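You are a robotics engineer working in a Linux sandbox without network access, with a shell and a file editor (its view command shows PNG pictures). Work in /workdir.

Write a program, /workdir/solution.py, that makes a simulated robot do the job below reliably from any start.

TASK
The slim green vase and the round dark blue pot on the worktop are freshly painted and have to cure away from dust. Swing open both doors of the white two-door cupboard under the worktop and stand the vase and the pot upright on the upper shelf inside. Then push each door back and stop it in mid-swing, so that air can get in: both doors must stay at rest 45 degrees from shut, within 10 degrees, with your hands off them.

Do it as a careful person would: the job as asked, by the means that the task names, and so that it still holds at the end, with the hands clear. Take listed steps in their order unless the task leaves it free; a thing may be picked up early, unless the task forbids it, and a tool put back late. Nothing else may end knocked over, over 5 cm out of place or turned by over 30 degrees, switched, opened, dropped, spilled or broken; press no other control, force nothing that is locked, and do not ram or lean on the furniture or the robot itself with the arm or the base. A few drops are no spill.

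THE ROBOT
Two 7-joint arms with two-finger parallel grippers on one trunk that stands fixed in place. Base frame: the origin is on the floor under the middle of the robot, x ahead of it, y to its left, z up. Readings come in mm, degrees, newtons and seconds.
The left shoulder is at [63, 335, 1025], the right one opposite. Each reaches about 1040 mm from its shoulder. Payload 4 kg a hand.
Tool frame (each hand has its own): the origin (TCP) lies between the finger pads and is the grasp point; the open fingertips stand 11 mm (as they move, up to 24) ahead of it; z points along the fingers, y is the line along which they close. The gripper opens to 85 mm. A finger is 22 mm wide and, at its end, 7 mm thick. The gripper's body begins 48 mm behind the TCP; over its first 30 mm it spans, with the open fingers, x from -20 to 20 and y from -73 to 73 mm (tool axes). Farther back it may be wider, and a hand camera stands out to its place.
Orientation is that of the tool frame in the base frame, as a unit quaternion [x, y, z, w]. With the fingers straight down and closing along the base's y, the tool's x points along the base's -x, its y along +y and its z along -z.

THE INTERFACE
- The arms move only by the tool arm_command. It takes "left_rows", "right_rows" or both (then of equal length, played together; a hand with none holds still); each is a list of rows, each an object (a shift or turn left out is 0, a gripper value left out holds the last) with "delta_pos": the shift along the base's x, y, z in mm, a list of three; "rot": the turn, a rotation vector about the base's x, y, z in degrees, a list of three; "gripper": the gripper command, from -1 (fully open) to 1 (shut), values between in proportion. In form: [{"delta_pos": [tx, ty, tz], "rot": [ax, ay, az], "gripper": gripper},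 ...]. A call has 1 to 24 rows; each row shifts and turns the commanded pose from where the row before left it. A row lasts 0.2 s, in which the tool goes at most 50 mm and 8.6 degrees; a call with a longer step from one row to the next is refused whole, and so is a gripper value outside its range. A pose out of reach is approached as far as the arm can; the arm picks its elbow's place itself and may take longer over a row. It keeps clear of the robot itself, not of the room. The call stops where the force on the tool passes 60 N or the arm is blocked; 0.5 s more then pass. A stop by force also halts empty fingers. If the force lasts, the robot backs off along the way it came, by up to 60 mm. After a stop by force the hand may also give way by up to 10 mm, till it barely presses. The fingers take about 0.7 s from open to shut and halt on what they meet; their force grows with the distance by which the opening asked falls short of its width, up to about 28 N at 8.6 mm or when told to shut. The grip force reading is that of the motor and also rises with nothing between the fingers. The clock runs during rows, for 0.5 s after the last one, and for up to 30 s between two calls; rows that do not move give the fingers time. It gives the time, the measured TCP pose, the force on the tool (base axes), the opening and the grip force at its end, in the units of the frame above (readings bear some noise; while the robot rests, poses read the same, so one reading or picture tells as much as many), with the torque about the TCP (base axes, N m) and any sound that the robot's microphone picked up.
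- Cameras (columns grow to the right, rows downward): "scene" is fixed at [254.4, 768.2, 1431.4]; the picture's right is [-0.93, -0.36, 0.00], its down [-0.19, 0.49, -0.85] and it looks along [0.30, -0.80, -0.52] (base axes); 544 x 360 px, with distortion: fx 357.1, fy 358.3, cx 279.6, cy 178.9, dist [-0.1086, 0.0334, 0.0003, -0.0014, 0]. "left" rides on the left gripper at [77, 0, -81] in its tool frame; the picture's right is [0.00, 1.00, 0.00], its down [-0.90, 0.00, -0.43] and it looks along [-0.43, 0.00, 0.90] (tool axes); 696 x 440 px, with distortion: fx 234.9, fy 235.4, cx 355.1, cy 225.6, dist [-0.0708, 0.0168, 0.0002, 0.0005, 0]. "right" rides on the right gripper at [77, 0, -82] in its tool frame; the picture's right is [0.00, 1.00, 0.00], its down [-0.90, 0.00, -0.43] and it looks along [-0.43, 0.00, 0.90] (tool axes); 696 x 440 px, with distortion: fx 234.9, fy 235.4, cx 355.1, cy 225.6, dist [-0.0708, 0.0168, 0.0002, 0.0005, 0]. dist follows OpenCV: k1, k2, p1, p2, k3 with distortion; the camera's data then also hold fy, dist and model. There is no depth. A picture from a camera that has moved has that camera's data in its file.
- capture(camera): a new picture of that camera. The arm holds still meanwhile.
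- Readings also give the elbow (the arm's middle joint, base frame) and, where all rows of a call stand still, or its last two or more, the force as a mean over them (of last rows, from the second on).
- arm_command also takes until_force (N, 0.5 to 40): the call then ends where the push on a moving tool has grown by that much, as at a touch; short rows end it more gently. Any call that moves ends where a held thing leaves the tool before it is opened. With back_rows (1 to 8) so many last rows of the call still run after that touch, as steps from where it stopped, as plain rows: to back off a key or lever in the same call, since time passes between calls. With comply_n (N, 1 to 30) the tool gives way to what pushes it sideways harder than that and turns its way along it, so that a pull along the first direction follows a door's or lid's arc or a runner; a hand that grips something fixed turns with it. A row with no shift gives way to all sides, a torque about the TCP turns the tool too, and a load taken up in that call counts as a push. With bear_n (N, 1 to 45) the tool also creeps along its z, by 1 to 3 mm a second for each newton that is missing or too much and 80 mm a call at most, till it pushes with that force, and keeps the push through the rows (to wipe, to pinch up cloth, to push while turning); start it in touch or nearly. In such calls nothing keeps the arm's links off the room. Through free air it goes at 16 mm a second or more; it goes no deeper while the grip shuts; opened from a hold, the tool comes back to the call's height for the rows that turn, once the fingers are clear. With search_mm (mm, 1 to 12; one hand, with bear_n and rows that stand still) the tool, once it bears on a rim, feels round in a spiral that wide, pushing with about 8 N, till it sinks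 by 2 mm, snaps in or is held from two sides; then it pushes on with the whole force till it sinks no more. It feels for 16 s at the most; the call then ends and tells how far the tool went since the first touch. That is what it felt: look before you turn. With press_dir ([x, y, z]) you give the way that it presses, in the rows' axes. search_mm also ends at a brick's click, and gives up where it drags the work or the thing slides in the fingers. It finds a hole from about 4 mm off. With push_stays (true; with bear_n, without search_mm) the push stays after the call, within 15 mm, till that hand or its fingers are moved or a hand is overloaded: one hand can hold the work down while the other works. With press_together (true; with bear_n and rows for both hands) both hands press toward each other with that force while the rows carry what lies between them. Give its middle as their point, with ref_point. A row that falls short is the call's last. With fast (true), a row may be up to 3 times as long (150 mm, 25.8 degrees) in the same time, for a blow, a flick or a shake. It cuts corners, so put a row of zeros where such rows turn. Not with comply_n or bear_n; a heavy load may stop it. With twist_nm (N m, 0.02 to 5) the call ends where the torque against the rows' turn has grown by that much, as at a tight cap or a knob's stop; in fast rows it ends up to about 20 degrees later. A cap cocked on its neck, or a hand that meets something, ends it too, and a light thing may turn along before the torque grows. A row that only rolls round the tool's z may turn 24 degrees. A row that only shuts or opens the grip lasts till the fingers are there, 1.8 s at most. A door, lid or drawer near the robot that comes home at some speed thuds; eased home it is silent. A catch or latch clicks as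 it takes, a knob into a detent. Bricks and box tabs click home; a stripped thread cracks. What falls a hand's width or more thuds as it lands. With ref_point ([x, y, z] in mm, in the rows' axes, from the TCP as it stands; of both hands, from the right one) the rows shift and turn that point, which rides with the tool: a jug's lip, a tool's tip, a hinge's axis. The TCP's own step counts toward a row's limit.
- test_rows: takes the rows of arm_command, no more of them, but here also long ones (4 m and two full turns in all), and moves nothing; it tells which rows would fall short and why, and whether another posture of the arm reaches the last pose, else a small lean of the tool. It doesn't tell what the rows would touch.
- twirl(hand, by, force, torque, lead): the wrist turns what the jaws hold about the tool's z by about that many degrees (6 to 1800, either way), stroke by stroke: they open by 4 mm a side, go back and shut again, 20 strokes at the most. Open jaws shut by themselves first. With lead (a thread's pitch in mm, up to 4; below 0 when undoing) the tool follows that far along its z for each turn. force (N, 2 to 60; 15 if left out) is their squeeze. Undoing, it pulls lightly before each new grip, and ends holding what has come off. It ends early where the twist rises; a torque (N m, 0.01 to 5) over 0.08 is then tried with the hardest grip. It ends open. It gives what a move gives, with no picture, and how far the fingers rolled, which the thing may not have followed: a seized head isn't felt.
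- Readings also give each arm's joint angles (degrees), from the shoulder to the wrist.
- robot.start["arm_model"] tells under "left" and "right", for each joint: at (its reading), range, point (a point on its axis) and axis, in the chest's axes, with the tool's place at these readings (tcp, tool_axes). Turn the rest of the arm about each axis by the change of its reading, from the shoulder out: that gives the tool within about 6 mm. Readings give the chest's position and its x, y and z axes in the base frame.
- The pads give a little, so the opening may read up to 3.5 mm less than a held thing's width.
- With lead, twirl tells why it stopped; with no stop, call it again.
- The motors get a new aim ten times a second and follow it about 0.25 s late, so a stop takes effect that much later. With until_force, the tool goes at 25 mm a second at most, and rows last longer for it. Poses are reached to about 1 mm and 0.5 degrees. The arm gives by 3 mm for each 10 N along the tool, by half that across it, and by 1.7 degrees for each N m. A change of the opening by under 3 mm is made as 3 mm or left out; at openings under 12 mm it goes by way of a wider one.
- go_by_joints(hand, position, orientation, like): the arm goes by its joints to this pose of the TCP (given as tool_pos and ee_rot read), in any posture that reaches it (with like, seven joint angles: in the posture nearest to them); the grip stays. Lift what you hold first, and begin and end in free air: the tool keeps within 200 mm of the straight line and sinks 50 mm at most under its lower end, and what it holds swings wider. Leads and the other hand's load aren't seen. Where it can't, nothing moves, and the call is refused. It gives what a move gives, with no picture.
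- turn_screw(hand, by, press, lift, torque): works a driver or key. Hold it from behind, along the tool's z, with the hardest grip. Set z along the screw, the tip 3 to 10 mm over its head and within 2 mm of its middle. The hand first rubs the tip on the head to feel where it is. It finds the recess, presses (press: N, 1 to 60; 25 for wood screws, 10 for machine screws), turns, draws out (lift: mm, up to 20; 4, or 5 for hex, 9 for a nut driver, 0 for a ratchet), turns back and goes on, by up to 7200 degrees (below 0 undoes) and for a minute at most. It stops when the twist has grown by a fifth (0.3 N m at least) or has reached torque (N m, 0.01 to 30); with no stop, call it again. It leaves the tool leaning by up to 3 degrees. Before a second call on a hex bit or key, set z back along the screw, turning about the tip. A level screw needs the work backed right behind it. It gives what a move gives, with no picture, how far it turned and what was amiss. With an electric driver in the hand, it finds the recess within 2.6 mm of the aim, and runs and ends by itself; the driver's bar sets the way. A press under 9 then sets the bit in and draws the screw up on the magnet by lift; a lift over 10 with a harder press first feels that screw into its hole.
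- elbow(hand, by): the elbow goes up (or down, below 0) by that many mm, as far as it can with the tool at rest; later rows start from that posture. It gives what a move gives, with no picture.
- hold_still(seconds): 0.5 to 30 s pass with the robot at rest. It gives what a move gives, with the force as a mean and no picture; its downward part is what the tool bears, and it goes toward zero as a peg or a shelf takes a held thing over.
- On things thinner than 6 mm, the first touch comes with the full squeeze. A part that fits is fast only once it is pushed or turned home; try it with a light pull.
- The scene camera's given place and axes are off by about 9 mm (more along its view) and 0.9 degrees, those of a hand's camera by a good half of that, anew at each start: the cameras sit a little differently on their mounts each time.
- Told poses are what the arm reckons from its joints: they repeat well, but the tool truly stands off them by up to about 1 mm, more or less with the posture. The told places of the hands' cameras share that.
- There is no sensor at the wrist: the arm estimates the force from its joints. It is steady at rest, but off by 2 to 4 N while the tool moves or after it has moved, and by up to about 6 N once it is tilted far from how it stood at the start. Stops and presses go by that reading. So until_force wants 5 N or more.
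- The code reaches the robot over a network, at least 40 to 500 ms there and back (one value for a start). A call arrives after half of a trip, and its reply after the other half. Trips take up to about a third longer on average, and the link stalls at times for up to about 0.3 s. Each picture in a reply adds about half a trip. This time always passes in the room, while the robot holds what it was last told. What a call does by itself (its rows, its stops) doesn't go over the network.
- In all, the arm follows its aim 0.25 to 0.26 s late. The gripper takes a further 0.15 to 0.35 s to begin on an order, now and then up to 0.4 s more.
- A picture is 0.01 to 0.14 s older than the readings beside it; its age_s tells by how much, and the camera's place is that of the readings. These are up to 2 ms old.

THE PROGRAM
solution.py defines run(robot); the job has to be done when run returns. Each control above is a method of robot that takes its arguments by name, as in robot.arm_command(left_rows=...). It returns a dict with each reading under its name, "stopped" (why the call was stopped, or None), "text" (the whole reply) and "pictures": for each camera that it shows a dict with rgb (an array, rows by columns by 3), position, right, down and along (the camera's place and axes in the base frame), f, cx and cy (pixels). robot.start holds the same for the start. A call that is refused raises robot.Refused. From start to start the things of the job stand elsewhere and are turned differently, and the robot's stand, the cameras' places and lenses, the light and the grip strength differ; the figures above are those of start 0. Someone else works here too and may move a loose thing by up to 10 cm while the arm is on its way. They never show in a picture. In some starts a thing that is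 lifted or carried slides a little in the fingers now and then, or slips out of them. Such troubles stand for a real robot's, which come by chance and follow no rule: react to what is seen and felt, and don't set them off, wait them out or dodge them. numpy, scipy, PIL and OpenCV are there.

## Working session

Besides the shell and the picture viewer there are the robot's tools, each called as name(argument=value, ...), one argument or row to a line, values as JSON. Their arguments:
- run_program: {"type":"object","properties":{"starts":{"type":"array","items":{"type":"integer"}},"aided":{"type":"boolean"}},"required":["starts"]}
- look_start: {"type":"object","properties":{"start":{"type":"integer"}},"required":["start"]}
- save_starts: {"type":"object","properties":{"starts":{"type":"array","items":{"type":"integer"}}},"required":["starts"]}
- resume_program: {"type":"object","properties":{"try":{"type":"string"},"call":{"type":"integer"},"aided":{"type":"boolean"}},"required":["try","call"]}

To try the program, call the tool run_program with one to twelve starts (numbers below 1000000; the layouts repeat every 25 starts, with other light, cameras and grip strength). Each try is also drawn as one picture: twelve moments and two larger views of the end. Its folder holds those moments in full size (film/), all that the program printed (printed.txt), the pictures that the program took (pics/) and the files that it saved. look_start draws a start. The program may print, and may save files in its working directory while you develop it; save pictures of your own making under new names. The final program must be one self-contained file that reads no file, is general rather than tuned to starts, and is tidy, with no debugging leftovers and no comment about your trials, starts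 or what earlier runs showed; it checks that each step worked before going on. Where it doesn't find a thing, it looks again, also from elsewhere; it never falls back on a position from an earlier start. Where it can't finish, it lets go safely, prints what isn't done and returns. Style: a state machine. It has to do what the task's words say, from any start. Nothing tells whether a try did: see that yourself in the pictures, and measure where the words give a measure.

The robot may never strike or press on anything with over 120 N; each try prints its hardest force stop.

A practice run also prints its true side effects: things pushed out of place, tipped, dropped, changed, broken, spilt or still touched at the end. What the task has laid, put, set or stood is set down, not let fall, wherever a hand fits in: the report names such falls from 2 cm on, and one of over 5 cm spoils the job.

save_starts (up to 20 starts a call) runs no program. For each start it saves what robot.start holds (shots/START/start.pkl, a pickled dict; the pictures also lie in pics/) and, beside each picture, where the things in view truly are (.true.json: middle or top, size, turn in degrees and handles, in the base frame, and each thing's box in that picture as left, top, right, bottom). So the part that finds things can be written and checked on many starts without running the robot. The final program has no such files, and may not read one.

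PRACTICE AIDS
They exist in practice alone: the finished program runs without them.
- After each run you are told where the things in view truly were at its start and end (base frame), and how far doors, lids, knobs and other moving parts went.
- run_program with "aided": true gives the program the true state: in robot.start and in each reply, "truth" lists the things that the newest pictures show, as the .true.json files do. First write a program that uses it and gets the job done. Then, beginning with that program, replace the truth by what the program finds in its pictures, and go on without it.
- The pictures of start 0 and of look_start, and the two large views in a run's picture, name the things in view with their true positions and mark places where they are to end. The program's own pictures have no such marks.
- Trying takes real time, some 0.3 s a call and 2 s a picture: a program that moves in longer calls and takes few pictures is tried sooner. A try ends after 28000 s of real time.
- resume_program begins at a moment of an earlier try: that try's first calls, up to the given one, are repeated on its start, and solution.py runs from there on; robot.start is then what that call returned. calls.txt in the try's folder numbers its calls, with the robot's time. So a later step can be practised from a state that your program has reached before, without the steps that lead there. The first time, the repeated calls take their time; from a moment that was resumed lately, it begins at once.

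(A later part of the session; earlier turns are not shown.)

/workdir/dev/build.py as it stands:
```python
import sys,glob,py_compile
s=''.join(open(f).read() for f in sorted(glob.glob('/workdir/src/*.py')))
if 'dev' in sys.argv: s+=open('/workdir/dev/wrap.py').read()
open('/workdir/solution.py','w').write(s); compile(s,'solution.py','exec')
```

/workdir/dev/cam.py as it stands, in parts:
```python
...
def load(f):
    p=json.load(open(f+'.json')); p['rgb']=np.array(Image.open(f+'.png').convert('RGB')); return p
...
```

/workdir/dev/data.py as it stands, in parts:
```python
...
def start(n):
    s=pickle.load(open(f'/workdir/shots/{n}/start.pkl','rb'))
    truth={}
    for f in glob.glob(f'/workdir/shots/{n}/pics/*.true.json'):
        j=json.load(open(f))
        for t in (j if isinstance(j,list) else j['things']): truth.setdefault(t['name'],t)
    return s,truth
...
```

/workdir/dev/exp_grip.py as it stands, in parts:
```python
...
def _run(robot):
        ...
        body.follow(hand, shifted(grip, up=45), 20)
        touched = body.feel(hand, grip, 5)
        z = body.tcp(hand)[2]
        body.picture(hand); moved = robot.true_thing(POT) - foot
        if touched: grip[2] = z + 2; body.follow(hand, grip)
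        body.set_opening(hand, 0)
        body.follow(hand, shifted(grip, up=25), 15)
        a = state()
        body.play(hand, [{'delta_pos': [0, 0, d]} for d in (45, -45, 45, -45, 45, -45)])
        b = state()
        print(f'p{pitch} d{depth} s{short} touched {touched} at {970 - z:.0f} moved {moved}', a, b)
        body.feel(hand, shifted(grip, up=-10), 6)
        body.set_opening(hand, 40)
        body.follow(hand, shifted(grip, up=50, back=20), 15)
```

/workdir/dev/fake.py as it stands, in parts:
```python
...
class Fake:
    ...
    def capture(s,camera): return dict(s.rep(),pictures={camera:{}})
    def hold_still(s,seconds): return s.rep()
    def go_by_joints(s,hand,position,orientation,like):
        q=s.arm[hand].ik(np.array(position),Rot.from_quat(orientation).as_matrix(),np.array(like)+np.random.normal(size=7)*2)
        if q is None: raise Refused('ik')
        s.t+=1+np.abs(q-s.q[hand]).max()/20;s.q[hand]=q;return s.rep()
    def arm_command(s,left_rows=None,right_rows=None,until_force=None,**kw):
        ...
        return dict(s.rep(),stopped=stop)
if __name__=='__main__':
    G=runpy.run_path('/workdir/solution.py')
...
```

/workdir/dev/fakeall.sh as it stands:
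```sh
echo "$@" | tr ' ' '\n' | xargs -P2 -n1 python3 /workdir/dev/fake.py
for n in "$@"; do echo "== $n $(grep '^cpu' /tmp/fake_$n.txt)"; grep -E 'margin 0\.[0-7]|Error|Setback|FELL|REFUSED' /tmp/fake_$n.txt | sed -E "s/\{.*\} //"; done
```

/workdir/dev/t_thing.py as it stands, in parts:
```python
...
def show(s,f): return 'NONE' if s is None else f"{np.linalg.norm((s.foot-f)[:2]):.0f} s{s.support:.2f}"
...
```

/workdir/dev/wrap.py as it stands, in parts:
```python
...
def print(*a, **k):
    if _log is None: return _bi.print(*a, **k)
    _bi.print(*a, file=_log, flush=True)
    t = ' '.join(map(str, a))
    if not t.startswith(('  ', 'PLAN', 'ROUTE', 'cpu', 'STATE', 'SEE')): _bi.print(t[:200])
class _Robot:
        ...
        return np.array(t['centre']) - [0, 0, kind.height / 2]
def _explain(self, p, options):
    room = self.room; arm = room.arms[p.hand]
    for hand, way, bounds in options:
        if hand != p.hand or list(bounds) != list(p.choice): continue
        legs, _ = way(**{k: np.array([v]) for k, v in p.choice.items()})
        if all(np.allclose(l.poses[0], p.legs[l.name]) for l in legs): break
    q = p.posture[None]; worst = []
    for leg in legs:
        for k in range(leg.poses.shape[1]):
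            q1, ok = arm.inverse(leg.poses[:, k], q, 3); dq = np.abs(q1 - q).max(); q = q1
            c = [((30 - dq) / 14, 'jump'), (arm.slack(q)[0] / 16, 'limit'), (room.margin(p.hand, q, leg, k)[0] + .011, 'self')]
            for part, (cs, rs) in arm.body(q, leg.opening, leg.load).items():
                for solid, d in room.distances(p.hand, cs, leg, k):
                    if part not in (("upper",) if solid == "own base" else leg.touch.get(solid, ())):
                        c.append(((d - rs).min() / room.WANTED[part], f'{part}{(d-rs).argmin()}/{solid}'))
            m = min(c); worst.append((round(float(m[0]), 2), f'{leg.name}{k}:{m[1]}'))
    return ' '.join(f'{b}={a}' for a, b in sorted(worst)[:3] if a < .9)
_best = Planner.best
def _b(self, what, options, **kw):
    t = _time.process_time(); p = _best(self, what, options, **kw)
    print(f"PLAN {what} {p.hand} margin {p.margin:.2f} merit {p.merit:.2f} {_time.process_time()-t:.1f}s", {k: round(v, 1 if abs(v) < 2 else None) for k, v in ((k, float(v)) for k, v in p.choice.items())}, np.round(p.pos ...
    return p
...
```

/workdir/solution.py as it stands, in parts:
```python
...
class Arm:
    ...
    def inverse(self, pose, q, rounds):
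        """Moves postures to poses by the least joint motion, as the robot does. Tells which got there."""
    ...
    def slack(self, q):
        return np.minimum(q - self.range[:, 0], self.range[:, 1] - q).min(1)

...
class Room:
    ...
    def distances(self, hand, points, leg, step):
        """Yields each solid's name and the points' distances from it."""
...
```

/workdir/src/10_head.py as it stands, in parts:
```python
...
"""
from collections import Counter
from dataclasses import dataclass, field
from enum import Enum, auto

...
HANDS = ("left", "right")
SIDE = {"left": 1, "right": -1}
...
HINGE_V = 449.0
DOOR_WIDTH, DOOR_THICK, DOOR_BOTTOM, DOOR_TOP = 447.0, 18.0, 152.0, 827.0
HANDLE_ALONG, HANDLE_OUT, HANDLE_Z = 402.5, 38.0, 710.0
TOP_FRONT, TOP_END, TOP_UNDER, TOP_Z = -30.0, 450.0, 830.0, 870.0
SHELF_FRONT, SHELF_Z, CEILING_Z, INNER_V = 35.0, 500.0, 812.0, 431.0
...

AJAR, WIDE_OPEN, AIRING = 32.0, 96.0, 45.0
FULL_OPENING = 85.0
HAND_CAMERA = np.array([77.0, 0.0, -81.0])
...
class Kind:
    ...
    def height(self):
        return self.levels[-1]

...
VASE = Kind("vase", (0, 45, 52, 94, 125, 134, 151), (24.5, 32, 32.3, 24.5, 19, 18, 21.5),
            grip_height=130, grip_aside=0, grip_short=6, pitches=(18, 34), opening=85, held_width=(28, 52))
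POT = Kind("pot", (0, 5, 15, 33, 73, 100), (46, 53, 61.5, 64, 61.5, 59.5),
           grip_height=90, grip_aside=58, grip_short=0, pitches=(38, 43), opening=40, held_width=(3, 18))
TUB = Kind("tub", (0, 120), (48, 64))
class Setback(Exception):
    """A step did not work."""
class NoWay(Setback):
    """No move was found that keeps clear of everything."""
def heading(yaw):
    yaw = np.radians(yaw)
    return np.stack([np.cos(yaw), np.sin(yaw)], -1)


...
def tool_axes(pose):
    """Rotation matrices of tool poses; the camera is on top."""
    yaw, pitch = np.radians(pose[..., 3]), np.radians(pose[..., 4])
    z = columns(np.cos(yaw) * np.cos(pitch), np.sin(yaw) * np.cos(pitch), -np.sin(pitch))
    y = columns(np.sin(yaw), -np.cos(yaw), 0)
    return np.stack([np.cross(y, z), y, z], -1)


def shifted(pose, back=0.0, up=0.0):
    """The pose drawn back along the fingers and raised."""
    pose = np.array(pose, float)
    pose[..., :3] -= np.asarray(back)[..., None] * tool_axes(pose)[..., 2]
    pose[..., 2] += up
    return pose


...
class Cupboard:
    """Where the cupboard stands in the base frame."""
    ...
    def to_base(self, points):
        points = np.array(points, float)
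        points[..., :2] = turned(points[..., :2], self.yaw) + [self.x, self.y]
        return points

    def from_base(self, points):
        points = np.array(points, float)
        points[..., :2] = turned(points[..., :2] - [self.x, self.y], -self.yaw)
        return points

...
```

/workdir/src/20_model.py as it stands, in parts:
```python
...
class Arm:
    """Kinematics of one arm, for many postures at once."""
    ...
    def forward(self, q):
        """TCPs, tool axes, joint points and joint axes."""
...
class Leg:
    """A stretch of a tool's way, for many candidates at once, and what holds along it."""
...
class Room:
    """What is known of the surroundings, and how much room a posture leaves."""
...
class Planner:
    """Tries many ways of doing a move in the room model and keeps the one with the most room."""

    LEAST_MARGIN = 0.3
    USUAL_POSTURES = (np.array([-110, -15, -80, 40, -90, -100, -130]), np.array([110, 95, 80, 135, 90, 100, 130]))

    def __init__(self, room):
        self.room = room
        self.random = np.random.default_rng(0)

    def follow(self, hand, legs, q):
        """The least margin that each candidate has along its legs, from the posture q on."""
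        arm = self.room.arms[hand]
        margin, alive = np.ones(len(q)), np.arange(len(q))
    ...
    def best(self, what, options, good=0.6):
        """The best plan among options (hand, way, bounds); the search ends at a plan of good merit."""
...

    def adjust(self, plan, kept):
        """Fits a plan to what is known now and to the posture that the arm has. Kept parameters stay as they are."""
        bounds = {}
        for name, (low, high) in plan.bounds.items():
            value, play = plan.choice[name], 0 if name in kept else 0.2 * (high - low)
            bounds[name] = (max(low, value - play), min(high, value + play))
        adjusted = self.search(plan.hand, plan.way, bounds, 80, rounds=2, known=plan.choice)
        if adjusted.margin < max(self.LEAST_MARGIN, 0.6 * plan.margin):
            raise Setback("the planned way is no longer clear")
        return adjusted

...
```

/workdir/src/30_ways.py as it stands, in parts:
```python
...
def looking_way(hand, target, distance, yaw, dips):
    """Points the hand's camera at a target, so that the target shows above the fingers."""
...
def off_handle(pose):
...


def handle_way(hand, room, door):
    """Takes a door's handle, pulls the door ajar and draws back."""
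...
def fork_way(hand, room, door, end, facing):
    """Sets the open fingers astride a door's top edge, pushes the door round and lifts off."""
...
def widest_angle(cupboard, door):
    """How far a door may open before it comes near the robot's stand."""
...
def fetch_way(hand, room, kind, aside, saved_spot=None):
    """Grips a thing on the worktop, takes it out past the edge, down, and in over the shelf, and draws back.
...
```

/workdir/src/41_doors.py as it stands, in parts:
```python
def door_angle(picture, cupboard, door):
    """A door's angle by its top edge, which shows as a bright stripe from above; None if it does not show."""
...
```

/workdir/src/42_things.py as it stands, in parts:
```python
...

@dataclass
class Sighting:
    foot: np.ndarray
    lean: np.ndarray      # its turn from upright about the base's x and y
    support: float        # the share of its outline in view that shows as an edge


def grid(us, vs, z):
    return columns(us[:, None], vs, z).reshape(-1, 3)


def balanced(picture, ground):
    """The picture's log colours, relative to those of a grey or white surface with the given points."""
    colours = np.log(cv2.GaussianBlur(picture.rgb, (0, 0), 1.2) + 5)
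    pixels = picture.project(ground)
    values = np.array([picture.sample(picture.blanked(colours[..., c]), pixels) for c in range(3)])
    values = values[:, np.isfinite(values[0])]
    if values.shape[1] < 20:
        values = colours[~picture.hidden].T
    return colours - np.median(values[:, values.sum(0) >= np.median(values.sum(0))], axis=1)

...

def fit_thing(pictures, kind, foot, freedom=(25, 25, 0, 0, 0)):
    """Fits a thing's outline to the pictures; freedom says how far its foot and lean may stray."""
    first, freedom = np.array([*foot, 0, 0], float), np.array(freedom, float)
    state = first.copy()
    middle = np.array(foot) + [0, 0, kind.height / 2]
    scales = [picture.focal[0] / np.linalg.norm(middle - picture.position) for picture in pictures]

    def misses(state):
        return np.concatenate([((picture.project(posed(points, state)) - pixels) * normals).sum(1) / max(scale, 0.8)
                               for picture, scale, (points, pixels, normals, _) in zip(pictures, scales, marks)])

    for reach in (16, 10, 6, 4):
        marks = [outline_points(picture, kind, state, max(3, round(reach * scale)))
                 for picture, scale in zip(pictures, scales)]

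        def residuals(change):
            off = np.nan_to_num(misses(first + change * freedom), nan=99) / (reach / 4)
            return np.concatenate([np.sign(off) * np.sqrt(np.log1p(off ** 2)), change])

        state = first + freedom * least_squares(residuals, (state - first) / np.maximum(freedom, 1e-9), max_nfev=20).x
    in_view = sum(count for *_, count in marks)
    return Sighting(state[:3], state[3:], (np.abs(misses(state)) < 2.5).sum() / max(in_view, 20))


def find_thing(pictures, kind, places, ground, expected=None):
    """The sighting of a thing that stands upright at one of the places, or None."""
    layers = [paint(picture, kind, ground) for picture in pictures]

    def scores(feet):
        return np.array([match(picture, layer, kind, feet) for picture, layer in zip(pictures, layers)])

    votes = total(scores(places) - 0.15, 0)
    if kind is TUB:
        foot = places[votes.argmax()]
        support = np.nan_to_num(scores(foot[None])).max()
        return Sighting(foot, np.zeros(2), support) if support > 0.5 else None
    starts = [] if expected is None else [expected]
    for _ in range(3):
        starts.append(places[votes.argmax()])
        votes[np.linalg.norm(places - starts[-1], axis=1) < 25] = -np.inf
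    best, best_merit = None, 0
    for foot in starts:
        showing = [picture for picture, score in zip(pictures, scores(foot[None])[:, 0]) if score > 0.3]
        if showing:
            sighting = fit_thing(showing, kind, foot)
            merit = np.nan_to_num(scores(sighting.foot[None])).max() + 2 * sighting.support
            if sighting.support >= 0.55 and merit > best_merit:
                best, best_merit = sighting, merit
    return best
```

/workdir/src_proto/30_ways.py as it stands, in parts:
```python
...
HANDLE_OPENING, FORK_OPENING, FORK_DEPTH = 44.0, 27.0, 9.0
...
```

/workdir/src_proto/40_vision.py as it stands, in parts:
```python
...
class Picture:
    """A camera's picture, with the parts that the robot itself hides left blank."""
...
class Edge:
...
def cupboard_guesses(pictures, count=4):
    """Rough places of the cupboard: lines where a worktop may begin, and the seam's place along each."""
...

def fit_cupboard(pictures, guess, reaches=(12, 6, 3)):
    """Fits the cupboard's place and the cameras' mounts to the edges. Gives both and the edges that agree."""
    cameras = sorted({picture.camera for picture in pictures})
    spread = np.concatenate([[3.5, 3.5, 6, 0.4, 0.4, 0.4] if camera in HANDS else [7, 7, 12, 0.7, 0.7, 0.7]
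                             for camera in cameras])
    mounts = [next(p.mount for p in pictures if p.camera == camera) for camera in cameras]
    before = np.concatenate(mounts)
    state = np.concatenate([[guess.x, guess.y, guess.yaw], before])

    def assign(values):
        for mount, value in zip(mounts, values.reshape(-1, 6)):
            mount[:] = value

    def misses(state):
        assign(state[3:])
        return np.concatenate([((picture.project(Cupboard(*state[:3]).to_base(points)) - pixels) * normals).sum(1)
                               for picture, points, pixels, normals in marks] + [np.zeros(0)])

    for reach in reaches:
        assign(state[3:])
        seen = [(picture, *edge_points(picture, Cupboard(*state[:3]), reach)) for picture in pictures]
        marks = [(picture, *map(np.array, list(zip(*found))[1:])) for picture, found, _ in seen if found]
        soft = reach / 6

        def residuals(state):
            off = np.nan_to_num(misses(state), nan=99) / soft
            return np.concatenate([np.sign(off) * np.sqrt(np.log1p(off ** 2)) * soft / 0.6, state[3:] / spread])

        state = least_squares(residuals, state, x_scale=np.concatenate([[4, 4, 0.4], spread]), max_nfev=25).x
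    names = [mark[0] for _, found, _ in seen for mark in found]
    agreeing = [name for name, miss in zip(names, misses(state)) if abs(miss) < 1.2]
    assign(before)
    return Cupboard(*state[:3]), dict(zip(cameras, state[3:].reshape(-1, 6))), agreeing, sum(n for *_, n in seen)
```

```bash
cd /workdir && python3 - <<'EOF'
s=open('src/10_head.py').read()
s+='''
    def door_angle_at(self, door, point, inward):
        """The angle of a door that has the point at the given depth behind its outer face."""
        u, v, _ = self.from_base(point)
        across = HINGE_V - SIDE[door] * v
        return np.degrees(np.arctan2(-u, across) + np.arcsin(inward / np.hypot(u, across)))
'''
open('src/10_head.py','w').write(s)

s=open('src/40_vision.py').read()
s=s.replace('''def fit_cupboard(pictures, guess, reaches=(12, 6, 3)):
    """Fits the cupboard's place and the cameras' mounts to the edges. Gives both and the edges that agree."""
''','''@dataclass
class Fit:
    cupboard: Cupboard
    mounts: dict
    agreeing: Counter     # edge's name: how many of its pieces lie where the fit has them
    in_view: int

    @property
    def support(self):
        return sum(self.agreeing.values())

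    @property
    def sure(self):
        crossing = sum(count >= 3 for name, count in self.agreeing.items() if name != "front")
        return self.support >= max(30, 0.55 * self.in_view) and crossing >= 2


def fit_cupboard(pictures, guess):
    """Fits the cupboard's place and the cameras' mounts to the edges in the pictures."""
''')
s=s.replace("    for reach in reaches:\n","    for reach in (12, 6, 3):\n")
s=s.replace('''    agreeing = [name for name, miss in zip(names, misses(state)) if abs(miss) < 1.2]
    assign(before)
    return Cupboard(*state[:3]), dict(zip(cameras, state[3:].reshape(-1, 6))), agreeing, sum(n for *_, n in seen)
''','''    agreeing = Counter(name for name, miss in zip(names, misses(state)) if abs(miss) < 1.2)
    assign(before)
    return Fit(Cupboard(*state[:3]), dict(zip(cameras, state[3:].reshape(-1, 6))), agreeing, sum(n for *_, n in seen))
''')
open('src/40_vision.py','w').write(s)
s=open('src/42_things.py').read().replace("sighting.support >= 0.55","sighting.support >= 0.58")
open('src/42_things.py','w').write(s)
EOF
cat > src/50_moves.py <<'EOF'


# ---------------------------------------------------------------- moving the real arms

class Body:
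    """Sends planned moves to the robot and checks that they were made."""

    def __init__(self, robot):
        self.robot = robot
        self.arms = {hand: Arm(robot.start, hand) for hand in HANDS}
        self.room = Room(self.arms)
        self.planner = Planner(self.room)
        self.mounts = {camera: np.zeros(6) for camera in HANDS + ("scene",)}
        self.parked = set()
        self.note(robot.start)

    def note(self, reply):
        self.readings = reply
        self.room.postures = {hand: np.array(reply[hand + "_joint angles"]) for hand in HANDS}
        return reply

    def tcp(self, hand):
        return np.array(self.readings[hand + "_tool_pos"])

    def axes(self, hand):
        return Rotation.from_quat(self.readings[hand + "_ee_rot"]).as_matrix()

    def pose(self, hand):
        _, across, along = self.axes(hand).T
        yaw = np.degrees(np.arctan2(across[0], -across[1]))
        return np.array([*self.tcp(hand), yaw, np.degrees(np.arctan2(-along[2], along[:2] @ heading(yaw)))])

    def width(self, hand):
        return self.readings[hand + "_gripper_width"]

    def picture(self, camera):
        return Picture(self.robot.capture(camera=camera)["pictures"][camera], camera, self)

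    def play(self, hand, rows, **options):
        """Runs rows on one hand. Tells why it stopped, if it did."""
        for first in range(0, len(rows), 24):
            if self.note(self.robot.arm_command(**{hand + "_rows": rows[first:first + 24]}, **options))["stopped"]:
                break
        return self.readings["stopped"]

    def rows(self, hand, poses, pace):
        """Rows from the present pose through the given ones, easing in and out."""
        places = np.vstack([self.tcp(hand), poses[:, :3]])
        turns = Rotation.from_matrix(np.concatenate([self.axes(hand)[None], tool_axes(poses)]))
        lengths = np.maximum(np.linalg.norm(np.diff(places, axis=0), axis=1) / pace,
                             np.degrees((turns[1:] * turns[:-1].inv()).magnitude()) / min(6.0, pace / 5))
        marks = np.concatenate([[0], np.cumsum(lengths + 1e-6)])
        count = int(np.ceil(marks[-1])) + 2
        weights = np.minimum(1, np.minimum(np.arange(1, count + 1), np.arange(count, 0, -1)) / 2)
        times = (np.concatenate([[0], np.cumsum(weights)]) / weights.sum() * marks[-1]).clip(0, marks[-1])
        shifts = np.diff([np.interp(times, marks, values) for values in places.T], axis=1).T
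        attitudes = Slerp(marks, turns)(times)
        twists = (attitudes[1:] * attitudes[:-1].inv()).as_rotvec(degrees=True)
        return [{"delta_pos": shift.tolist(), "rot": twist.tolist()} for shift, twist in zip(shifts, twists)]

    def follow(self, hand, poses, pace=20.0, **options):
        """Leads the tool through poses, at up to pace mm a row."""
        poses = np.atleast_2d(poses)
        for _ in range(2):
            stopped = self.play(hand, self.rows(hand, poses, pace), **options)
            if stopped:
                raise Setback(f"the {hand} hand was stopped: {stopped}")
            missed = np.linalg.norm(poses[:, :3] - self.tcp(hand), axis=1)
            if missed[-1] < 6:
                return
            poses = poses[min(missed.argmin() + 1, len(poses) - 1):]
        if missed[-1] > 16:
            raise Setback(f"the {hand} hand ended {missed[-1]:.0f} mm from its goal")

    def lower(self, hand, height):
        """Lowers what a hand holds until something bears it, at most until the TCP is at the height."""
        for _ in range(2):
            goal = self.pose(hand)
            goal[2] = height
            touched = self.play(hand, self.rows(hand, goal[None], 4.0), until_force=6)
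            if not touched or self.tcp(hand)[2] < height + 18:
                break

    def set_opening(self, hand, opening, **options):
        self.play(hand, [{"gripper": float(1 - 2 * opening / FULL_OPENING)}], **options)
        return self.width(hand)

    def step_to(self, hand, q):
        """Goes to a posture near the present one. Tells whether the arm took that posture."""
        tcp, axes, _, _ = self.arms[hand].forward(q[None])
        try:
            self.note(self.robot.go_by_joints(hand=hand, position=tcp[0].tolist(), like=q.tolist(),
                                              orientation=Rotation.from_matrix(axes[0]).as_quat().tolist()))
        except self.robot.Refused:
            return False
        if self.readings["stopped"]:
            raise Setback(f"the {hand} arm was stopped: {self.readings['stopped']}")
        return np.abs(self.room.postures[hand] - q).max() < 24

    def travel(self, hand, goal):
        """Takes an empty hand to a posture, in steps short enough to stay on the planned route."""
        self.parked.discard(hand)
        for attempt in range(4):
            route = self.planner.route(hand, goal, Leg("travel", opening=self.width(hand)), direct=attempt == 0)
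            steps = [q for start, end in zip([self.room.postures[hand]] + route, route)
                     for q in np.linspace(start, end, int(np.abs(end - start).max() / 45) + 2)[1:]]
            if all(self.step_to(hand, q) for q in steps):
                return
        raise Setback(f"the {hand} arm does not get to its posture")

    def park(self, *hands):
        """Folds arms up on their own sides, out of each other's way and out of the scene camera's view."""
        for hand in hands:
            if hand not in self.parked:
                q = self.planner.random.uniform([-70, -35, -15, 85, -15, 30, -20], [70, 5, 15, 120, 15, 75, 20], (400, 7))
                margin, tcp = self.room.margin(hand, q, Leg("park")), self.arms[hand].forward(q)[0]
                merit = np.minimum(margin, 1.5) + np.minimum(SIDE[hand] * tcp[:, 1], 560) / 400 - tcp[:, 0] / 600
                self.travel(hand, q[merit.argmax()])
                self.parked.add(hand)

    def begin(self, plan, opening=FULL_OPENING):
        """Brings a hand to the first pose of its plan."""
        if abs(self.width(plan.hand) - opening) > 4:
            self.set_opening(plan.hand, opening)
        self.travel(plan.hand, plan.posture)
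EOF
cat > src/55_lookout.py <<'EOF'


# ---------------------------------------------------------------- keeping the room model up to date

def nearest_first(side):
    return HANDS if side >= 0 else HANDS[::-1]


class Lookout:
    """Takes pictures and writes what they show into the room model."""

    def __init__(self, body):
        self.body, self.room = body, body.room
        self.shut_views = []      # the pictures of the shut cupboard that its place rests on

    def look(self, hands, target, distance=480, turn=0, dips=(45, 70)):
        """A picture of a point in the cupboard's frame, taken with the first of the hands that gets a view."""
        cupboard = self.room.cupboard
        ways = [looking_way(hand, cupboard.to_base(target), distance, cupboard.yaw + turn, dips) for hand in hands]
        plan = self.body.planner.best("a view", ways)
        self.body.begin(plan)
        picture = self.body.picture(plan.hand)
        self.body.park(plan.hand)
        return picture

    def fix_cupboard(self, pictures, guesses):
        """Fits the shut cupboard and the cameras to the pictures. Tells whether the fit is sure."""
        fit = max((fit_cupboard(pictures, guess) for guess in guesses), key=lambda f: (f.sure, f.support))
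        if fit.sure:
            self.room.cupboard, self.shut_views = fit.cupboard, pictures
            for camera, mount in fit.mounts.items():
                self.body.mounts[camera][:] = mount
        return fit.sure

    def scan_worktop(self, pictures, kinds, tolerance=0):
        """Looks for things on the worktop and gives those found. Shifts under the tolerance are ignored."""
        cupboard, things = self.room.cupboard, self.room.things
        places = cupboard.to_base(grid(np.arange(-10, 450, 8.0), np.arange(-440, 560, 8.0), TOP_Z))
        found = []
        for kind in kinds:
            known = things.get(kind)
            if known is not None and known[2] < TOP_UNDER:
                continue
            likely = np.ones(len(places), bool)
            if kind is TUB:
                u, v, _ = cupboard.from_base(places).T
                likely = (u > 30) & (u < 330) & (v < TOP_END)
                if known is not None:
                    likely &= np.linalg.norm(places - known, axis=1) < 110
            sighting = find_thing(pictures, kind, places[likely], places[::7], known)
            if sighting:
                found.append(kind)
                if known is None or np.linalg.norm(sighting.foot - known) > tolerance:
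                    things[kind] = sighting.foot
        return found

    def still_there(self, hand, kind):
        """Tells whether a thing stands where it was, from a hand that is close to it."""
        foot = self.room.things[kind]
        sighting = fit_thing([self.body.picture(hand)], kind, foot)
        return sighting.support > 0.45 and np.linalg.norm(sighting.foot - foot) < 14

    def sag(self, hand, kind, foot):
        """How far a held thing hangs under the place that its foot should have; None if it does not show."""
        picture = self.body.picture(hand)
        sighting = max((fit_thing([picture], kind, foot - [0, 0, drop], (10, 10, 10, 4, 4)) for drop in (0, 14, 28)),
                       key=lambda s: s.support)
        return foot[2] - sighting.foot[2] if sighting.support > 0.5 else None

    def on_shelf(self, picture, kind):
        """Tells whether a picture shows the thing standing upright near its place on the shelf."""
        foot, around = self.room.things[kind], np.arange(-48, 49, 6.0)
        ground = self.room.cupboard.to_base(grid(np.arange(50, 400, 20.0), np.arange(-400, 400, 20.0), SHELF_Z))
        sighting = find_thing([picture], kind, foot + grid(around, around, 0), ground, foot)
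        if sighting:
            self.room.things[kind] = sighting.foot
        return bool(sighting)

    def measure_door(self, picture, door):
        """Tells whether a picture shows the door's angle."""
        angle = door_angle(picture, self.room.cupboard, door)
        if angle is not None:
            self.room.doors[door] = angle
        return angle is not None

    def find_door(self, door):
        """Measures a door with the scene camera or else from above. Tells whether that worked."""
        if self.measure_door(self.body.picture("scene"), door):
            return True
        above = [-160, SIDE[door] * 290, DOOR_TOP]
        return self.measure_door(self.look(nearest_first(SIDE[door]), above, 380, dips=(60, 88)), door)
EOF
cat > src/60_job.py <<'EOF'


# ---------------------------------------------------------------- the job

class State(Enum):
    FIND_CUPBOARD = auto()
    SURVEY = auto()
    CHOOSE = auto()
    PULL_DOOR = auto()
    SWING_DOOR = auto()
    FIND_THING = auto()
    APPROACH = auto()
    GRIP = auto()
    CARRY = auto()
    SET_DOWN = auto()
    CHECK_SHELF = auto()
    CHECK_DOORS = auto()
    RECOVER = auto()
    FINISH = auto()


@dataclass(eq=False)
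class Goal:
    text: str
    door: str = None
    angle: float = None
    kind: Kind = None
    tries: int = 0
    done: bool = False


class Job:
    """Each state is the method of its name: it does one step, checks it and gives the next state."""

    MOST_TRIES = 7
    DOOR_TOLERANCE = 4.0

    def __init__(self, robot):
        self.robot = robot
        self.body = Body(robot)
        self.room, self.planner, self.lookout = self.body.room, self.body.planner, Lookout(self.body)
        self.goals = [Goal(f"open the {door} door", door, WIDE_OPEN) for door in HANDS]
        self.goals += [Goal(f"stand the {kind.name} on the upper shelf", kind=kind) for kind in (VASE, POT)]
        self.goals += [Goal(f"leave the {door} door at {AIRING:.0f} degrees", door, AIRING) for door in HANDS]
        self.goal = self.plan = None
        self.retreat = None       # frees the hand that is at work if its step fails
        self.load = None          # the held thing's foot, from the TCP
        self.surveyed = self.doors_checked = False
        self.setbacks = Counter()

    def run(self):
        state = State.FIND_CUPBOARD
        while state is not State.FINISH:
            try:
                state = getattr(self, state.name.lower())()
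            except (Setback, self.robot.Refused) as trouble:
                print(f"Setback in {state.name}: {trouble}")
                self.setbacks[state] += 1
                hopeless = state is State.FIND_CUPBOARD or self.setbacks[State.RECOVER] > 4
                state = State.FINISH if hopeless else State.RECOVER
        undone = [goal.text for goal in self.goals if not goal.done]
        print("Not done: " + "; ".join(undone) if undone else "The job is done.")

    # -- getting to know the room

    def find_cupboard(self):
        pictures = [Picture(data, camera, self.body) for camera, data in self.robot.start["pictures"].items()]
        for turn in (0, 20, -40, None):
            if self.lookout.fix_cupboard(pictures, cupboard_guesses(pictures)):
                return State.SURVEY
            if turn is not None:
                for hand in HANDS:
                    self.body.play(hand, [{"delta_pos": [-5, 0, 6], "rot": [0, -1, SIDE[hand] * turn / 6]}] * 6)
                pictures = pictures + [self.body.picture(camera) for camera in self.body.mounts]
        raise Setback("the cupboard is not in sight")

    def survey(self):
        lookout = self.lookout
        self.surveyed = self.setbacks[State.SURVEY] >= 2
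        pictures = [lookout.look([hand], [20, SIDE[hand] * 40, 840], 560, -SIDE[hand] * 20, (48, 64)) for hand in HANDS]
        pictures.append(self.body.picture("scene"))
        lookout.fix_cupboard(lookout.shut_views + pictures, [self.room.cupboard])
        lookout.scan_worktop(pictures, (VASE, POT, TUB))
        self.surveyed = True
        return State.CHOOSE

    def choose(self):
        if not self.surveyed:
            return State.SURVEY
        self.goal = next((goal for goal in self.goals if not goal.done and goal.tries < self.MOST_TRIES), None)
        if self.goal is None:
            return State.FINISH if self.doors_checked else State.CHECK_DOORS
        self.goal.tries += 1
        if self.goal.kind:
            return State.FIND_THING
        return State.PULL_DOOR if self.room.doors[self.goal.door] < AJAR - 6 else State.SWING_DOOR

    # -- the doors

    def pull_door(self):
        body, room, door = self.body, self.room, self.goal.door
        plan = self.planner.best(f"the {door} handle", [handle_way(hand, room, door) for hand in nearest_first(SIDE[door])])
        hand = plan.hand
        body.begin(plan)
        if not any(room.doors.values()):
            self.lookout.fix_cupboard(self.lookout.shut_views + [body.picture(hand)], [room.cupboard])
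        legs = self.planner.adjust(plan).legs

        def let_go():
            body.set_opening(hand, HANDLE_OPENING)
            body.follow(hand, off_handle(body.pose(hand)))

        body.set_opening(hand, HANDLE_OPENING)
        self.retreat = let_go
        body.follow(hand, np.vstack([legs["ready"], legs["reach"]]))
        if not HANDLE_WIDTH[0] < body.set_opening(hand, 0, comply_n=5) < HANDLE_WIDTH[1]:
            raise Setback(f"the {door} handle is not between the fingers")
        try:
            body.follow(hand, legs["pull"], 15)
        finally:
            angle = room.cupboard.door_angle_at(door, body.tcp(hand), -HANDLE_OUT - 5)
            room.doors[door] = angle if angle > SELF_CLOSING else 0.0
        if body.width(hand) < HANDLE_WIDTH[0]:
            raise Setback(f"the {door} handle has slipped out")
        let_go()
        self.retreat = None
        if hand != door:
            body.park(hand)
        return State.SWING_DOOR

    def plan_swing(self, door, wanted):
        """A plan and the angle that it ends at: an opening door stops short where that leaves more room."""
        widest = min(wanted, widest_angle(self.room.cupboard, door))
        found = []
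        for end in (widest, widest - 6, widest - 12) if widest > 90 else (widest,):
            ways = [fork_way(hand, self.room, door, end, facing) for hand in nearest_first(SIDE[door]) for facing in (1, -1)]
            with suppress(NoWay):
                found.append((self.planner.best(f"the {door} door's edge", ways), end))
                if found[-1][0].margin > 0.6:
                    break
        if not found:
            raise NoWay(f"there is no clear way to swing the {door} door")
        return max(found, key=lambda option: option[0].margin)

    def swing_door(self):
        body, room, door = self.body, self.room, self.goal.door
        plan, end = self.plan_swing(door, self.goal.angle)
        hand = plan.hand
        body.begin(plan)
        self.lookout.measure_door(body.picture(hand), door)
        legs = self.planner.adjust(plan).legs

        def let_go():
            body.set_opening(hand, FULL_OPENING)
            pose = body.pose(hand)
            pose[2] = legs["leave"][-1, 2]
            body.follow(hand, pose, 30)

        self.retreat = let_go
        body.follow(hand, np.vstack([legs["ready"], legs["reach"][:2]]))
        body.follow(hand, legs["reach"][-1], until_force=15)
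        body.set_opening(hand, FORK_OPENING)
        try:
            body.follow(hand, legs["push"])
        finally:
            room.doors[door] = room.cupboard.door_angle_at(door, body.tcp(hand), DOOR_THICK / 2)
        let_go()
        self.retreat = None
        seen = self.lookout.measure_door(body.picture(hand), door)
        body.park(*HANDS)
        if not seen and not self.lookout.find_door(door):
            raise Setback(f"the {door} door is not in sight")
        if abs(room.doors[door] - end) > self.DOOR_TOLERANCE:
            raise Setback(f"the {door} door stands at {room.doors[door]:.0f} degrees, not at {end:.0f}")
        self.goal.done = True
        return State.CHOOSE

    def check_doors(self):
        self.doors_checked = True
        self.body.note(self.robot.hold_still(seconds=3))
        for goal in self.goals:
            if goal.angle == AIRING and goal.done and self.lookout.find_door(goal.door):
                print(f"The {goal.door} door stands at {self.room.doors[goal.door]:.1f} degrees.")
                if abs(self.room.doors[goal.door] - AIRING) > self.DOOR_TOLERANCE + 2:
                    goal.done = self.doors_checked = False
        return State.CHOOSE

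    # -- the vase and the pot

    def find_thing(self):
        lookout, kind = self.lookout, self.goal.kind
        if kind in self.room.things and self.room.things[kind][2] < TOP_UNDER:
            return State.CHECK_SHELF
        lookout.scan_worktop([self.body.picture("scene")], (VASE, POT), tolerance=30)
        for v in self.planner.random.permutation([-230, 0, 230]):
            if kind not in self.room.things:
                lookout.scan_worktop([lookout.look(nearest_first(v), [120, v, TOP_Z + 50])], (VASE, POT))
        if kind not in self.room.things:
            raise Setback(f"the {kind.name} is not in sight")
        return State.APPROACH

    def plan_fetch(self, kind):
        """Where the other thing is in the way, that one goes first."""
        ways = [fetch_way(hand, self.room, kind, aside) for hand in nearest_first(self.room.things[kind][1])
                for aside in ((SIDE[hand], -SIDE[hand]) if kind.grip_aside else (0,))]
        try:
            return self.planner.best(f"the {kind.name}", ways)
        except NoWay:
            self.goals[2], self.goals[3] = self.goals[3], self.goals[2]
            raise

    def sight_again(self, kinds):
        """Updates the plan from the hand's picture. Tells whether the thing is still where the plan had it."""
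        kind, things = self.goal.kind, self.room.things
        before = things[kind]
        if kind not in self.lookout.scan_worktop([self.body.picture(self.plan.hand)], kinds):
            del things[kind]
            raise Setback(f"the {kind.name} is not where it was")
        if np.linalg.norm(things[kind] - before) > 25:
            return False
        self.plan = self.planner.adjust(self.plan)
        return True

    def approach(self):
        body, kind = self.body, self.goal.kind
        for _ in range(3):
            self.plan = self.plan_fetch(kind)
            hand = self.plan.hand
            body.begin(self.plan, kind.opening)
            if self.sight_again((VASE, POT, TUB)):
                break
        else:
            raise Setback(f"the {kind.name} does not stay in its place")
        self.retreat = self.back_off
        body.follow(hand, np.vstack([self.plan.legs["ready"], self.plan.legs["reach"][:2]]), 15)
        if not self.sight_again((kind,)):
            raise Setback(f"the {kind.name} has been moved")
        body.follow(hand, self.plan.legs["reach"][1:], 10, until_force=10)
        if not self.lookout.still_there(hand, kind) and self.goal.tries <= 3:
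            raise Setback(f"the {kind.name} is not between the fingers")
        return State.GRIP

    def check_hold(self):
        kind = self.goal.kind
        if not kind.held_width[0] < self.body.width(self.plan.hand) < kind.held_width[1]:
            raise Setback(f"the hand does not hold the {kind.name}")

    def sag(self):
        hand = self.plan.hand
        return self.lookout.sag(hand, self.goal.kind, self.body.tcp(hand) + self.body.axes(hand) @ self.load)

    def grip(self):
        body, hand, kind = self.body, self.plan.hand, self.goal.kind
        body.set_opening(hand, 0)
        self.check_hold()
        self.load = (self.room.things[kind] - body.tcp(hand)) @ body.axes(hand)
        self.retreat = self.put_back
        body.follow(hand, shifted(self.plan.legs["reach"][-1], up=FIRST_LIFT), 10)
        self.check_hold()
        if (self.sag() or 0) > 16:
            raise Setback(f"the {kind.name} has slid in the fingers")
        return State.CARRY

    def carry(self):
        body, hand, legs = self.body, self.plan.hand, self.plan.legs
        for poses in (np.vstack([legs["lift"][-1], legs["out"]]), legs["down"]):
            body.follow(hand, poses, 25)
            self.check_hold()
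        extra = np.clip((self.sag() or 0) - 5, 0, 20)
        body.follow(hand, shifted(np.vstack([legs["down"][-1], legs["in"]]), up=extra), 25)
        self.check_hold()
        return State.SET_DOWN

    def set_down(self):
        body, hand, kind, legs = self.body, self.plan.hand, self.goal.kind, self.plan.legs
        body.lower(hand, legs["set"][-1, 2] - 10)
        if body.tcp(hand)[2] > legs["set"][-1, 2] + 30:
            raise Setback(f"the {kind.name} has met something above the shelf")
        foot = body.tcp(hand) + body.axes(hand) @ self.load
        self.room.things[kind] = np.array([*foot[:2], SHELF_Z])

        def let_go():
            body.set_opening(hand, kind.opening)
            body.follow(hand, legs["leave"], 15)

        self.retreat = let_go
        let_go()
        self.retreat = None
        self.goal.done = self.lookout.on_shelf(body.picture(hand), kind)
        body.park(hand)
        return State.CHOOSE if self.goal.done else State.CHECK_SHELF

    def check_shelf(self):
        kind = self.goal.kind
        u, v, z = self.room.cupboard.from_base(self.room.things[kind])
        turn = self.planner.random.uniform(-15, 15)
        picture = self.lookout.look(nearest_first(v), [u, v, z + kind.height / 2], 400, turn, (15, 35))
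        if not self.lookout.on_shelf(picture, kind):
            raise Setback(f"the {kind.name} does not show upright on the shelf")
        self.goal.done = True
        return State.CHOOSE

    # -- getting out of trouble

    def back_off(self):
        """Opens the fingers and draws them back from a thing on the worktop."""
        hand = self.plan.hand
        self.body.set_opening(hand, self.goal.kind.opening)
        rise = max(self.body.tcp(hand)[2] - self.plan.legs["ready"][0, 2], 0)
        self.body.follow(hand, shifted(self.plan.legs["ready"], up=rise), 15)

    def put_back(self):
        """Takes a thing back the way it came and sets it down on the worktop, or only frees the empty hand."""
        body, hand, kind, legs = self.body, self.plan.hand, self.goal.kind, self.plan.legs
        way = np.vstack([shifted(legs["reach"][-1], up=FIRST_LIFT), legs["lift"][-1], legs["out"], legs["down"], legs["in"]])
        here = np.linalg.norm(way[:, :3] - body.tcp(hand), axis=1).argmin()
        entry = len(way) - len(legs["in"]) - 1
        if body.width(hand) > kind.held_width[0]:
            if here:
                body.follow(hand, way[here - 1::-1], 25)
            body.lower(hand, legs["reach"][-1, 2] - 10)
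            here = 0
        self.room.things.pop(kind, None)
        if here <= 1:
            self.retreat = self.back_off
            self.back_off()
        elif here > entry:
            body.set_opening(hand, kind.opening)
            body.follow(hand, way[here - 1:entry - 1:-1])

    def recover(self):
        if self.retreat:
            self.retreat()
        self.retreat = None
        self.body.park(*HANDS)
        if self.goal and self.goal.door:
            self.lookout.measure_door(self.body.picture("scene"), self.goal.door)
        return State.CHOOSE


def run(robot):
    Job(robot).run()
EOF
python3 - <<'EOF'
import re
s=open('/workdir/src/10_head.py').read()
s=s.replace("from collections import Counter\n","from collections import Counter\nfrom contextlib import suppress\n")
s=s.replace("AJAR, WIDE_OPEN, AIRING = 32.0, 96.0, 45.0\n","SELF_CLOSING, AJAR, WIDE_OPEN, AIRING = 7.0, 32.0, 96.0, 45.0\n")
s=s.replace("HANDLE_ALONG, HANDLE_OUT, HANDLE_Z = 402.5, 38.0, 710.0\n","HANDLE_ALONG, HANDLE_OUT, HANDLE_Z, HANDLE_WIDTH = 402.5, 38.0, 710.0, (6, 17)\n")
open('/workdir/src/10_head.py','w').write(s)
s=open('/workdir/src/20_model.py').read()
s=s.replace('''    def adjust(self, plan, kept):
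        """Fits a plan to what is known now and to the posture that the arm has. Kept parameters stay as they are."""
        bounds = {}
        for name, (low, high) in plan.bounds.items():
            value, play = plan.choice[name], 0 if name in kept else 0.2 * (high - low)
''','''    def adjust(self, plan):
        """Fits a plan to what is known now and to the posture that the arm has. The grip stays as it is."""
        bounds = {}
        for name, (low, high) in plan.bounds.items():
            value, play = plan.choice[name], 0 if name in self.GRIP_PARAMETERS else 0.2 * (high - low)
''')
s=s.replace('''    LEAST_MARGIN = 0.3
''','''    LEAST_MARGIN = 0.3
    GRIP_PARAMETERS = ("slant", "pitch", "along_first", "pitch_first")
''')
open('/workdir/src/20_model.py','w').write(s)
EOF
sed -n 1,200p dev/kin.py
```

```text
import numpy as np
from scipy.spatial.transform import Rotation as Rot
def unit(v):
    v=np.asarray(v,float); return v/np.linalg.norm(v)
def rotm(a,th):
    K=np.array([[0,-a[2],a[1]],[a[2],0,-a[0]],[-a[1],a[0],0]])
    return np.eye(3)+np.sin(th)*K+(1-np.cos(th))*K@K
class Arm:
    def __init__(s,start,hand):
        m=start['arm_model'][hand]; s.hand=hand
        C=np.array(start['chest axes']).T; c=np.array(start['chest position'])
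        s.q0=np.array(m['at']); s.lim=np.array(m['range'])
        s.P=np.array(m['point'])@C.T+c; s.A=np.array([unit(a) for a in m['axis']])@C.T
        s.t=C@np.array(m['tcp'])+c; s.R=Rot.from_matrix(C@np.array(m['tool_axes']).T).as_matrix()
    def fk(s,q):
        R=np.eye(3);t=np.zeros(3);P=[];A=[]
        for i in range(7):
            P.append(R@s.P[i]+t);A.append(R@s.A[i])
            Ri=rotm(s.A[i],np.radians(q[i]-s.q0[i]))
            t=t+R@(s.P[i]-Ri@s.P[i]);R=R@Ri
        return R@s.t+t,R@s.R,np.array(P),np.array(A)
    def ik(s,p,R,q,it=60):
        q=np.array(q,float)
        for k in range(it):
            t,Rt,P,A=s.fk(q)
            e=np.r_[p-t,300*Rot.from_matrix(R@Rt.T).as_rotvec()]
            if np.linalg.norm(e)<0.3: return q
            J=np.r_[np.cross(A,t-P).T,300*A.T]
            d=np.degrees(J.T@np.linalg.solve(J@J.T+400*np.eye(6),e))
            d*=min(1,20/np.abs(d).max())
            q=np.clip(q+d,s.lim[:,0]+2,s.lim[:,1]-2)
        return None
def ori(yaw,pitch,roll=0):
    "fingers along yaw, pitched down; roll 0: camera on top"
    y,p=np.radians([yaw,pitch])
    z=np.array([np.cos(y)*np.cos(p),np.sin(y)*np.cos(p),-np.sin(p)])
    yy=np.array([np.sin(y),-np.cos(y),0]); x=np.cross(yy,z)
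    return np.c_[x,yy,z]@rotm([0,0,1],np.radians(roll))
```

```bash
cd /workdir && python3 - <<'EOF'
s=open('dev/wrap.py').read()
i=s.index("def _explain"); j=s.index("_best = Planner.best")
s=s[:i]+'''def _explain(self, p):
    room = self.room; arm = room.arms[p.hand]
    legs, _ = p.way(**{k: np.array([v]) for k, v in p.choice.items()})
    q = p.posture[None]; worst = []
    for leg in legs:
        for k in range(leg.poses.shape[1]):
            q1, ok = arm.inverse(leg.poses[:, k], q, 3); dq = np.abs(q1 - q).max(); q = q1
            c = [((30 - dq) / 14, 'jump'), (arm.slack(q)[0] / 16, 'limit'), (room.margin(p.hand, q, leg, k)[0] + .011, 'self')]
            for part, (cs, rs) in arm.body(q, leg.opening, leg.load).items():
                for solid, d in room.distances(p.hand, cs, leg, k):
                    if part not in (("upper",) if solid == "own base" else leg.touch.get(solid, ())):
                        c.append(((d - rs).min() / room.WANTED[part], f'{part}{(d-rs).argmin()}/{solid}'))
            m = min(c); worst.append((round(float(m[0]), 2), f'{leg.name}{k}:{m[1]}'))
    return ' '.join(f'{b}={a}' for a, b in sorted(worst)[:3] if a < .9)
'''+s[j:]
s=s.replace("_explain(self, p, options))","_explain(self, p))")
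s=s.replace("def run(robot):\n    r = _Robot(robot)",'''_adj = Planner.adjust
def _a(self, plan):
    p = _adj(self, plan); print(f"PLAN adjust margin {plan.margin:.2f}->{p.margin:.2f}", _explain(self, p)); return p
Planner.adjust = _a
def _spy(cls, name, show):
    f = getattr(cls, name)
    def g(self, *a, **k):
        t = _time.process_time(); r = f(self, *a, **k); print('SEE', name, show(self, a, r), f'{_time.process_time()-t:.1f}s'); return r
    setattr(cls, name, g)
_spy(Lookout, 'fix_cupboard', lambda s, a, r: (r, s.room.cupboard and np.array([s.room.cupboard.x, s.room.cupboard.y, s.room.cupboard.yaw])))
_spy(Lookout, 'scan_worktop', lambda s, a, r: ([k.name for k in r], {k.name: v for k, v in s.room.things.items()}))
_spy(Lookout, 'still_there', lambda s, a, r: r)
_spy(Lookout, 'sag', lambda s, a, r: r and round(r, 1))
_spy(Lookout, 'on_shelf', lambda s, a, r: (r, s.room.things[a[1]]))
_spy(Lookout, 'measure_door', lambda s, a, r: (a[1], r, s.room.doors[a[1]]))
def _state(name):
    f = getattr(Job, name)
    def g(self):
        self.robot.state = name
        if name != 'choose': print('STATE', name, self.goal and self.goal.text)
        return f(self)
    setattr(Job, name, g)
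for _s in State:
    if _s is not State.FINISH: _state(_s.name.lower())
def run(robot):
    r = _Robot(robot)''')
open('dev/wrap.py','w').write(s)

s=open('dev/fake.py').read()
i=s.index("if __name__")
s=s[:i]+'''def load(fake,seed=0):
    import types
    m=types.ModuleType('sol'); sys.modules['sol']=m
    exec(compile(open('/workdir/solution.py').read(),'solution.py','exec'),m.__dict__)
    m.Picture=lambda *a: None
    m.cupboard_guesses=lambda p: [None]
    L=np.array(fake.T['left paint cupboard door']['pivot'][:2]); R=np.array(fake.T['right paint cupboard door']['pivot'][:2])
    def fix(self,p,g):
        self.room.cupboard=m.Cupboard(*(L+R)/2+np.random.normal(size=2),np.degrees(np.arctan2(-(L-R)[0],(L-R)[1])))
        self.body.planner.random=np.random.default_rng(np.random.randint(1<<30)); return True
    def scan(self,p,kinds,tolerance=0):
        found=[]
        for k in kinds:
            t=next((t for n,t in fake.T.items() if n.endswith(k.name)),None)
            if t and t['centre'][2]>860:
                found.append(k); self.room.things[k]=np.r_[t['centre'][:2]+np.random.normal(size=2)*(8 if k is m.TUB else 2),870]
        return found
    K=m.Lookout; K.fix_cupboard=fix; K.scan_worktop=scan; K.still_there=lambda *a: True; K.sag=lambda *a: 0; K.on_shelf=lambda *a: True; K.measure_door=lambda *a: True
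    return m
if __name__=='__main__':
    for n in sys.argv[1:]:
        with open(f'/tmp/fake_{n}.txt','w') as f, contextlib.redirect_stdout(f):
            try: fk=Fake(int(n)%25); load(fk).run(fk)
            except Exception: traceback.print_exc(file=f)
'''
open('dev/fake.py','w').write(s)
EOF
python3 dev/build.py dev && time python3 dev/fake.py 0 && grep -v '^  ' /tmp/fake_0.txt | cut -c1-220
```

```text
STATE find_cupboard None
STATE survey None
PLAN a view left margin 1.00 merit 0.95 0.4s {'turn': -21, 'dip': 64, 'reach': 561} [ 28   4 -12  82   0  53   2] 
PLAN a view right margin 1.00 merit 0.95 0.4s {'turn': 19, 'dip': 64, 'reach': 560} [ 62 -11  91  86 -28  79  71] 
STATE pull_door open the left door
PLAN the left handle left margin 0.93 merit 0.73 2.7s {'slant': 8, 'pitch': 30, 'twist': 1.8} [ 53  77 -42  72 -73 -89  45] 
ROUTE left 2 0.3s
PLAN adjust margin 0.93->0.94 
STATE swing_door open the left door
PLAN the left door's edge left margin 1.00 merit 0.89 3.0s {'along_first': 370, 'along_last': 368, 'pitch_first': 105, 'pitch_last': 106} [  14   52  -55   70 -153  -70   61] 
ROUTE left 2 0.3s
PLAN adjust margin 1.00->1.00 
ROUTE left 2 0.5s
STATE pull_door open the right door
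PLAN the right handle right margin 1.00 merit 0.74 2.1s {'slant': 37, 'pitch': 22, 'twist': -0.7} [-44  70  -5 129  71 -68  21] 
PLAN adjust margin 1.00->1.00 
STATE swing_door open the right door
PLAN the right door's edge right margin 1.00 merit 0.88 2.8s {'along_first': 340, 'along_last': 343, 'pitch_first': 83, 'pitch_last': 83} [ 34  42  74  99 136 -80  -7] 
ROUTE right 2 0.3s
PLAN adjust margin 1.00->1.00 
STATE find_thing stand the vase on the upper shelf
STATE approach stand the vase on the upper shelf
PLAN the vase right margin 0.88 merit 0.40 6.4s {'slant': 5, 'pitch': 18, 'lift': 155, 'out_u': -119, 'out_share': 1.1, 'shelf_u': 137, 'shelf_v': 290, 'shelf_slant': 32} [ -39   65 -100  124  -43  -80   87] in4:hand8/ce
ROUTE right 2 0.4s
PLAN adjust margin 0.88->0.88 in6:load0/shelf=0.88
PLAN adjust margin 0.88->0.88 in6:load0/shelf=0.88
STATE grip stand the vase on the upper shelf
STATE carry stand the vase on the upper shelf
STATE set_down stand the vase on the upper shelf
ROUTE right 2 0.3s
STATE find_thing stand the pot on the upper shelf
STATE approach stand the pot on the upper shelf
PLAN the pot right margin 0.66 merit 0.29 6.7s {'slant': 0.3, 'pitch': 38, 'lift': 139, 'out_u': -137, 'out_share': 0.3, 'shelf_u': 140, 'shelf_v': 83, 'shelf_slant': 6} [  23   40  -13   66 -125  -38  118] in6:lower5/wo
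PLAN adjust margin 0.66->0.79 in6:lower5/worktop=0.79 down4:limit=0.8 down5:limit=0.81
PLAN adjust margin 0.79->0.79 down4:limit=0.79 in6:lower5/worktop=0.79 down5:limit=0.81
STATE grip stand the pot on the upper shelf
STATE carry stand the pot on the upper shelf
STATE set_down stand the pot on the upper shelf
ROUTE right 2 0.4s
STATE swing_door leave the left door at 45 degrees
PLAN the left door's edge left margin 1.00 merit 0.91 2.7s {'along_first': 361, 'along_last': 364, 'pitch_first': 108, 'pitch_last': 108} [ 24  14  12 119  -5  66  -3] 
PLAN adjust margin 1.00->1.00 
ROUTE left 2 0.4s
STATE swing_door leave the right door at 45 degrees
PLAN the right door's edge right margin 1.00 merit 0.87 2.7s {'along_first': 373, 'along_last': 374, 'pitch_first': 83, 'pitch_last': 83} [-16  36  62  98 154 -67  90] 
PLAN adjust margin 1.00->1.00 
ROUTE right 2 0.4s
STATE check_doors None
The left door stands at 45.0 degrees.
The right door stands at 45.0 degrees.
The job is done.
cpu 44
real	0m45.259s
user	0m43.999s
sys	0m0.548s
```

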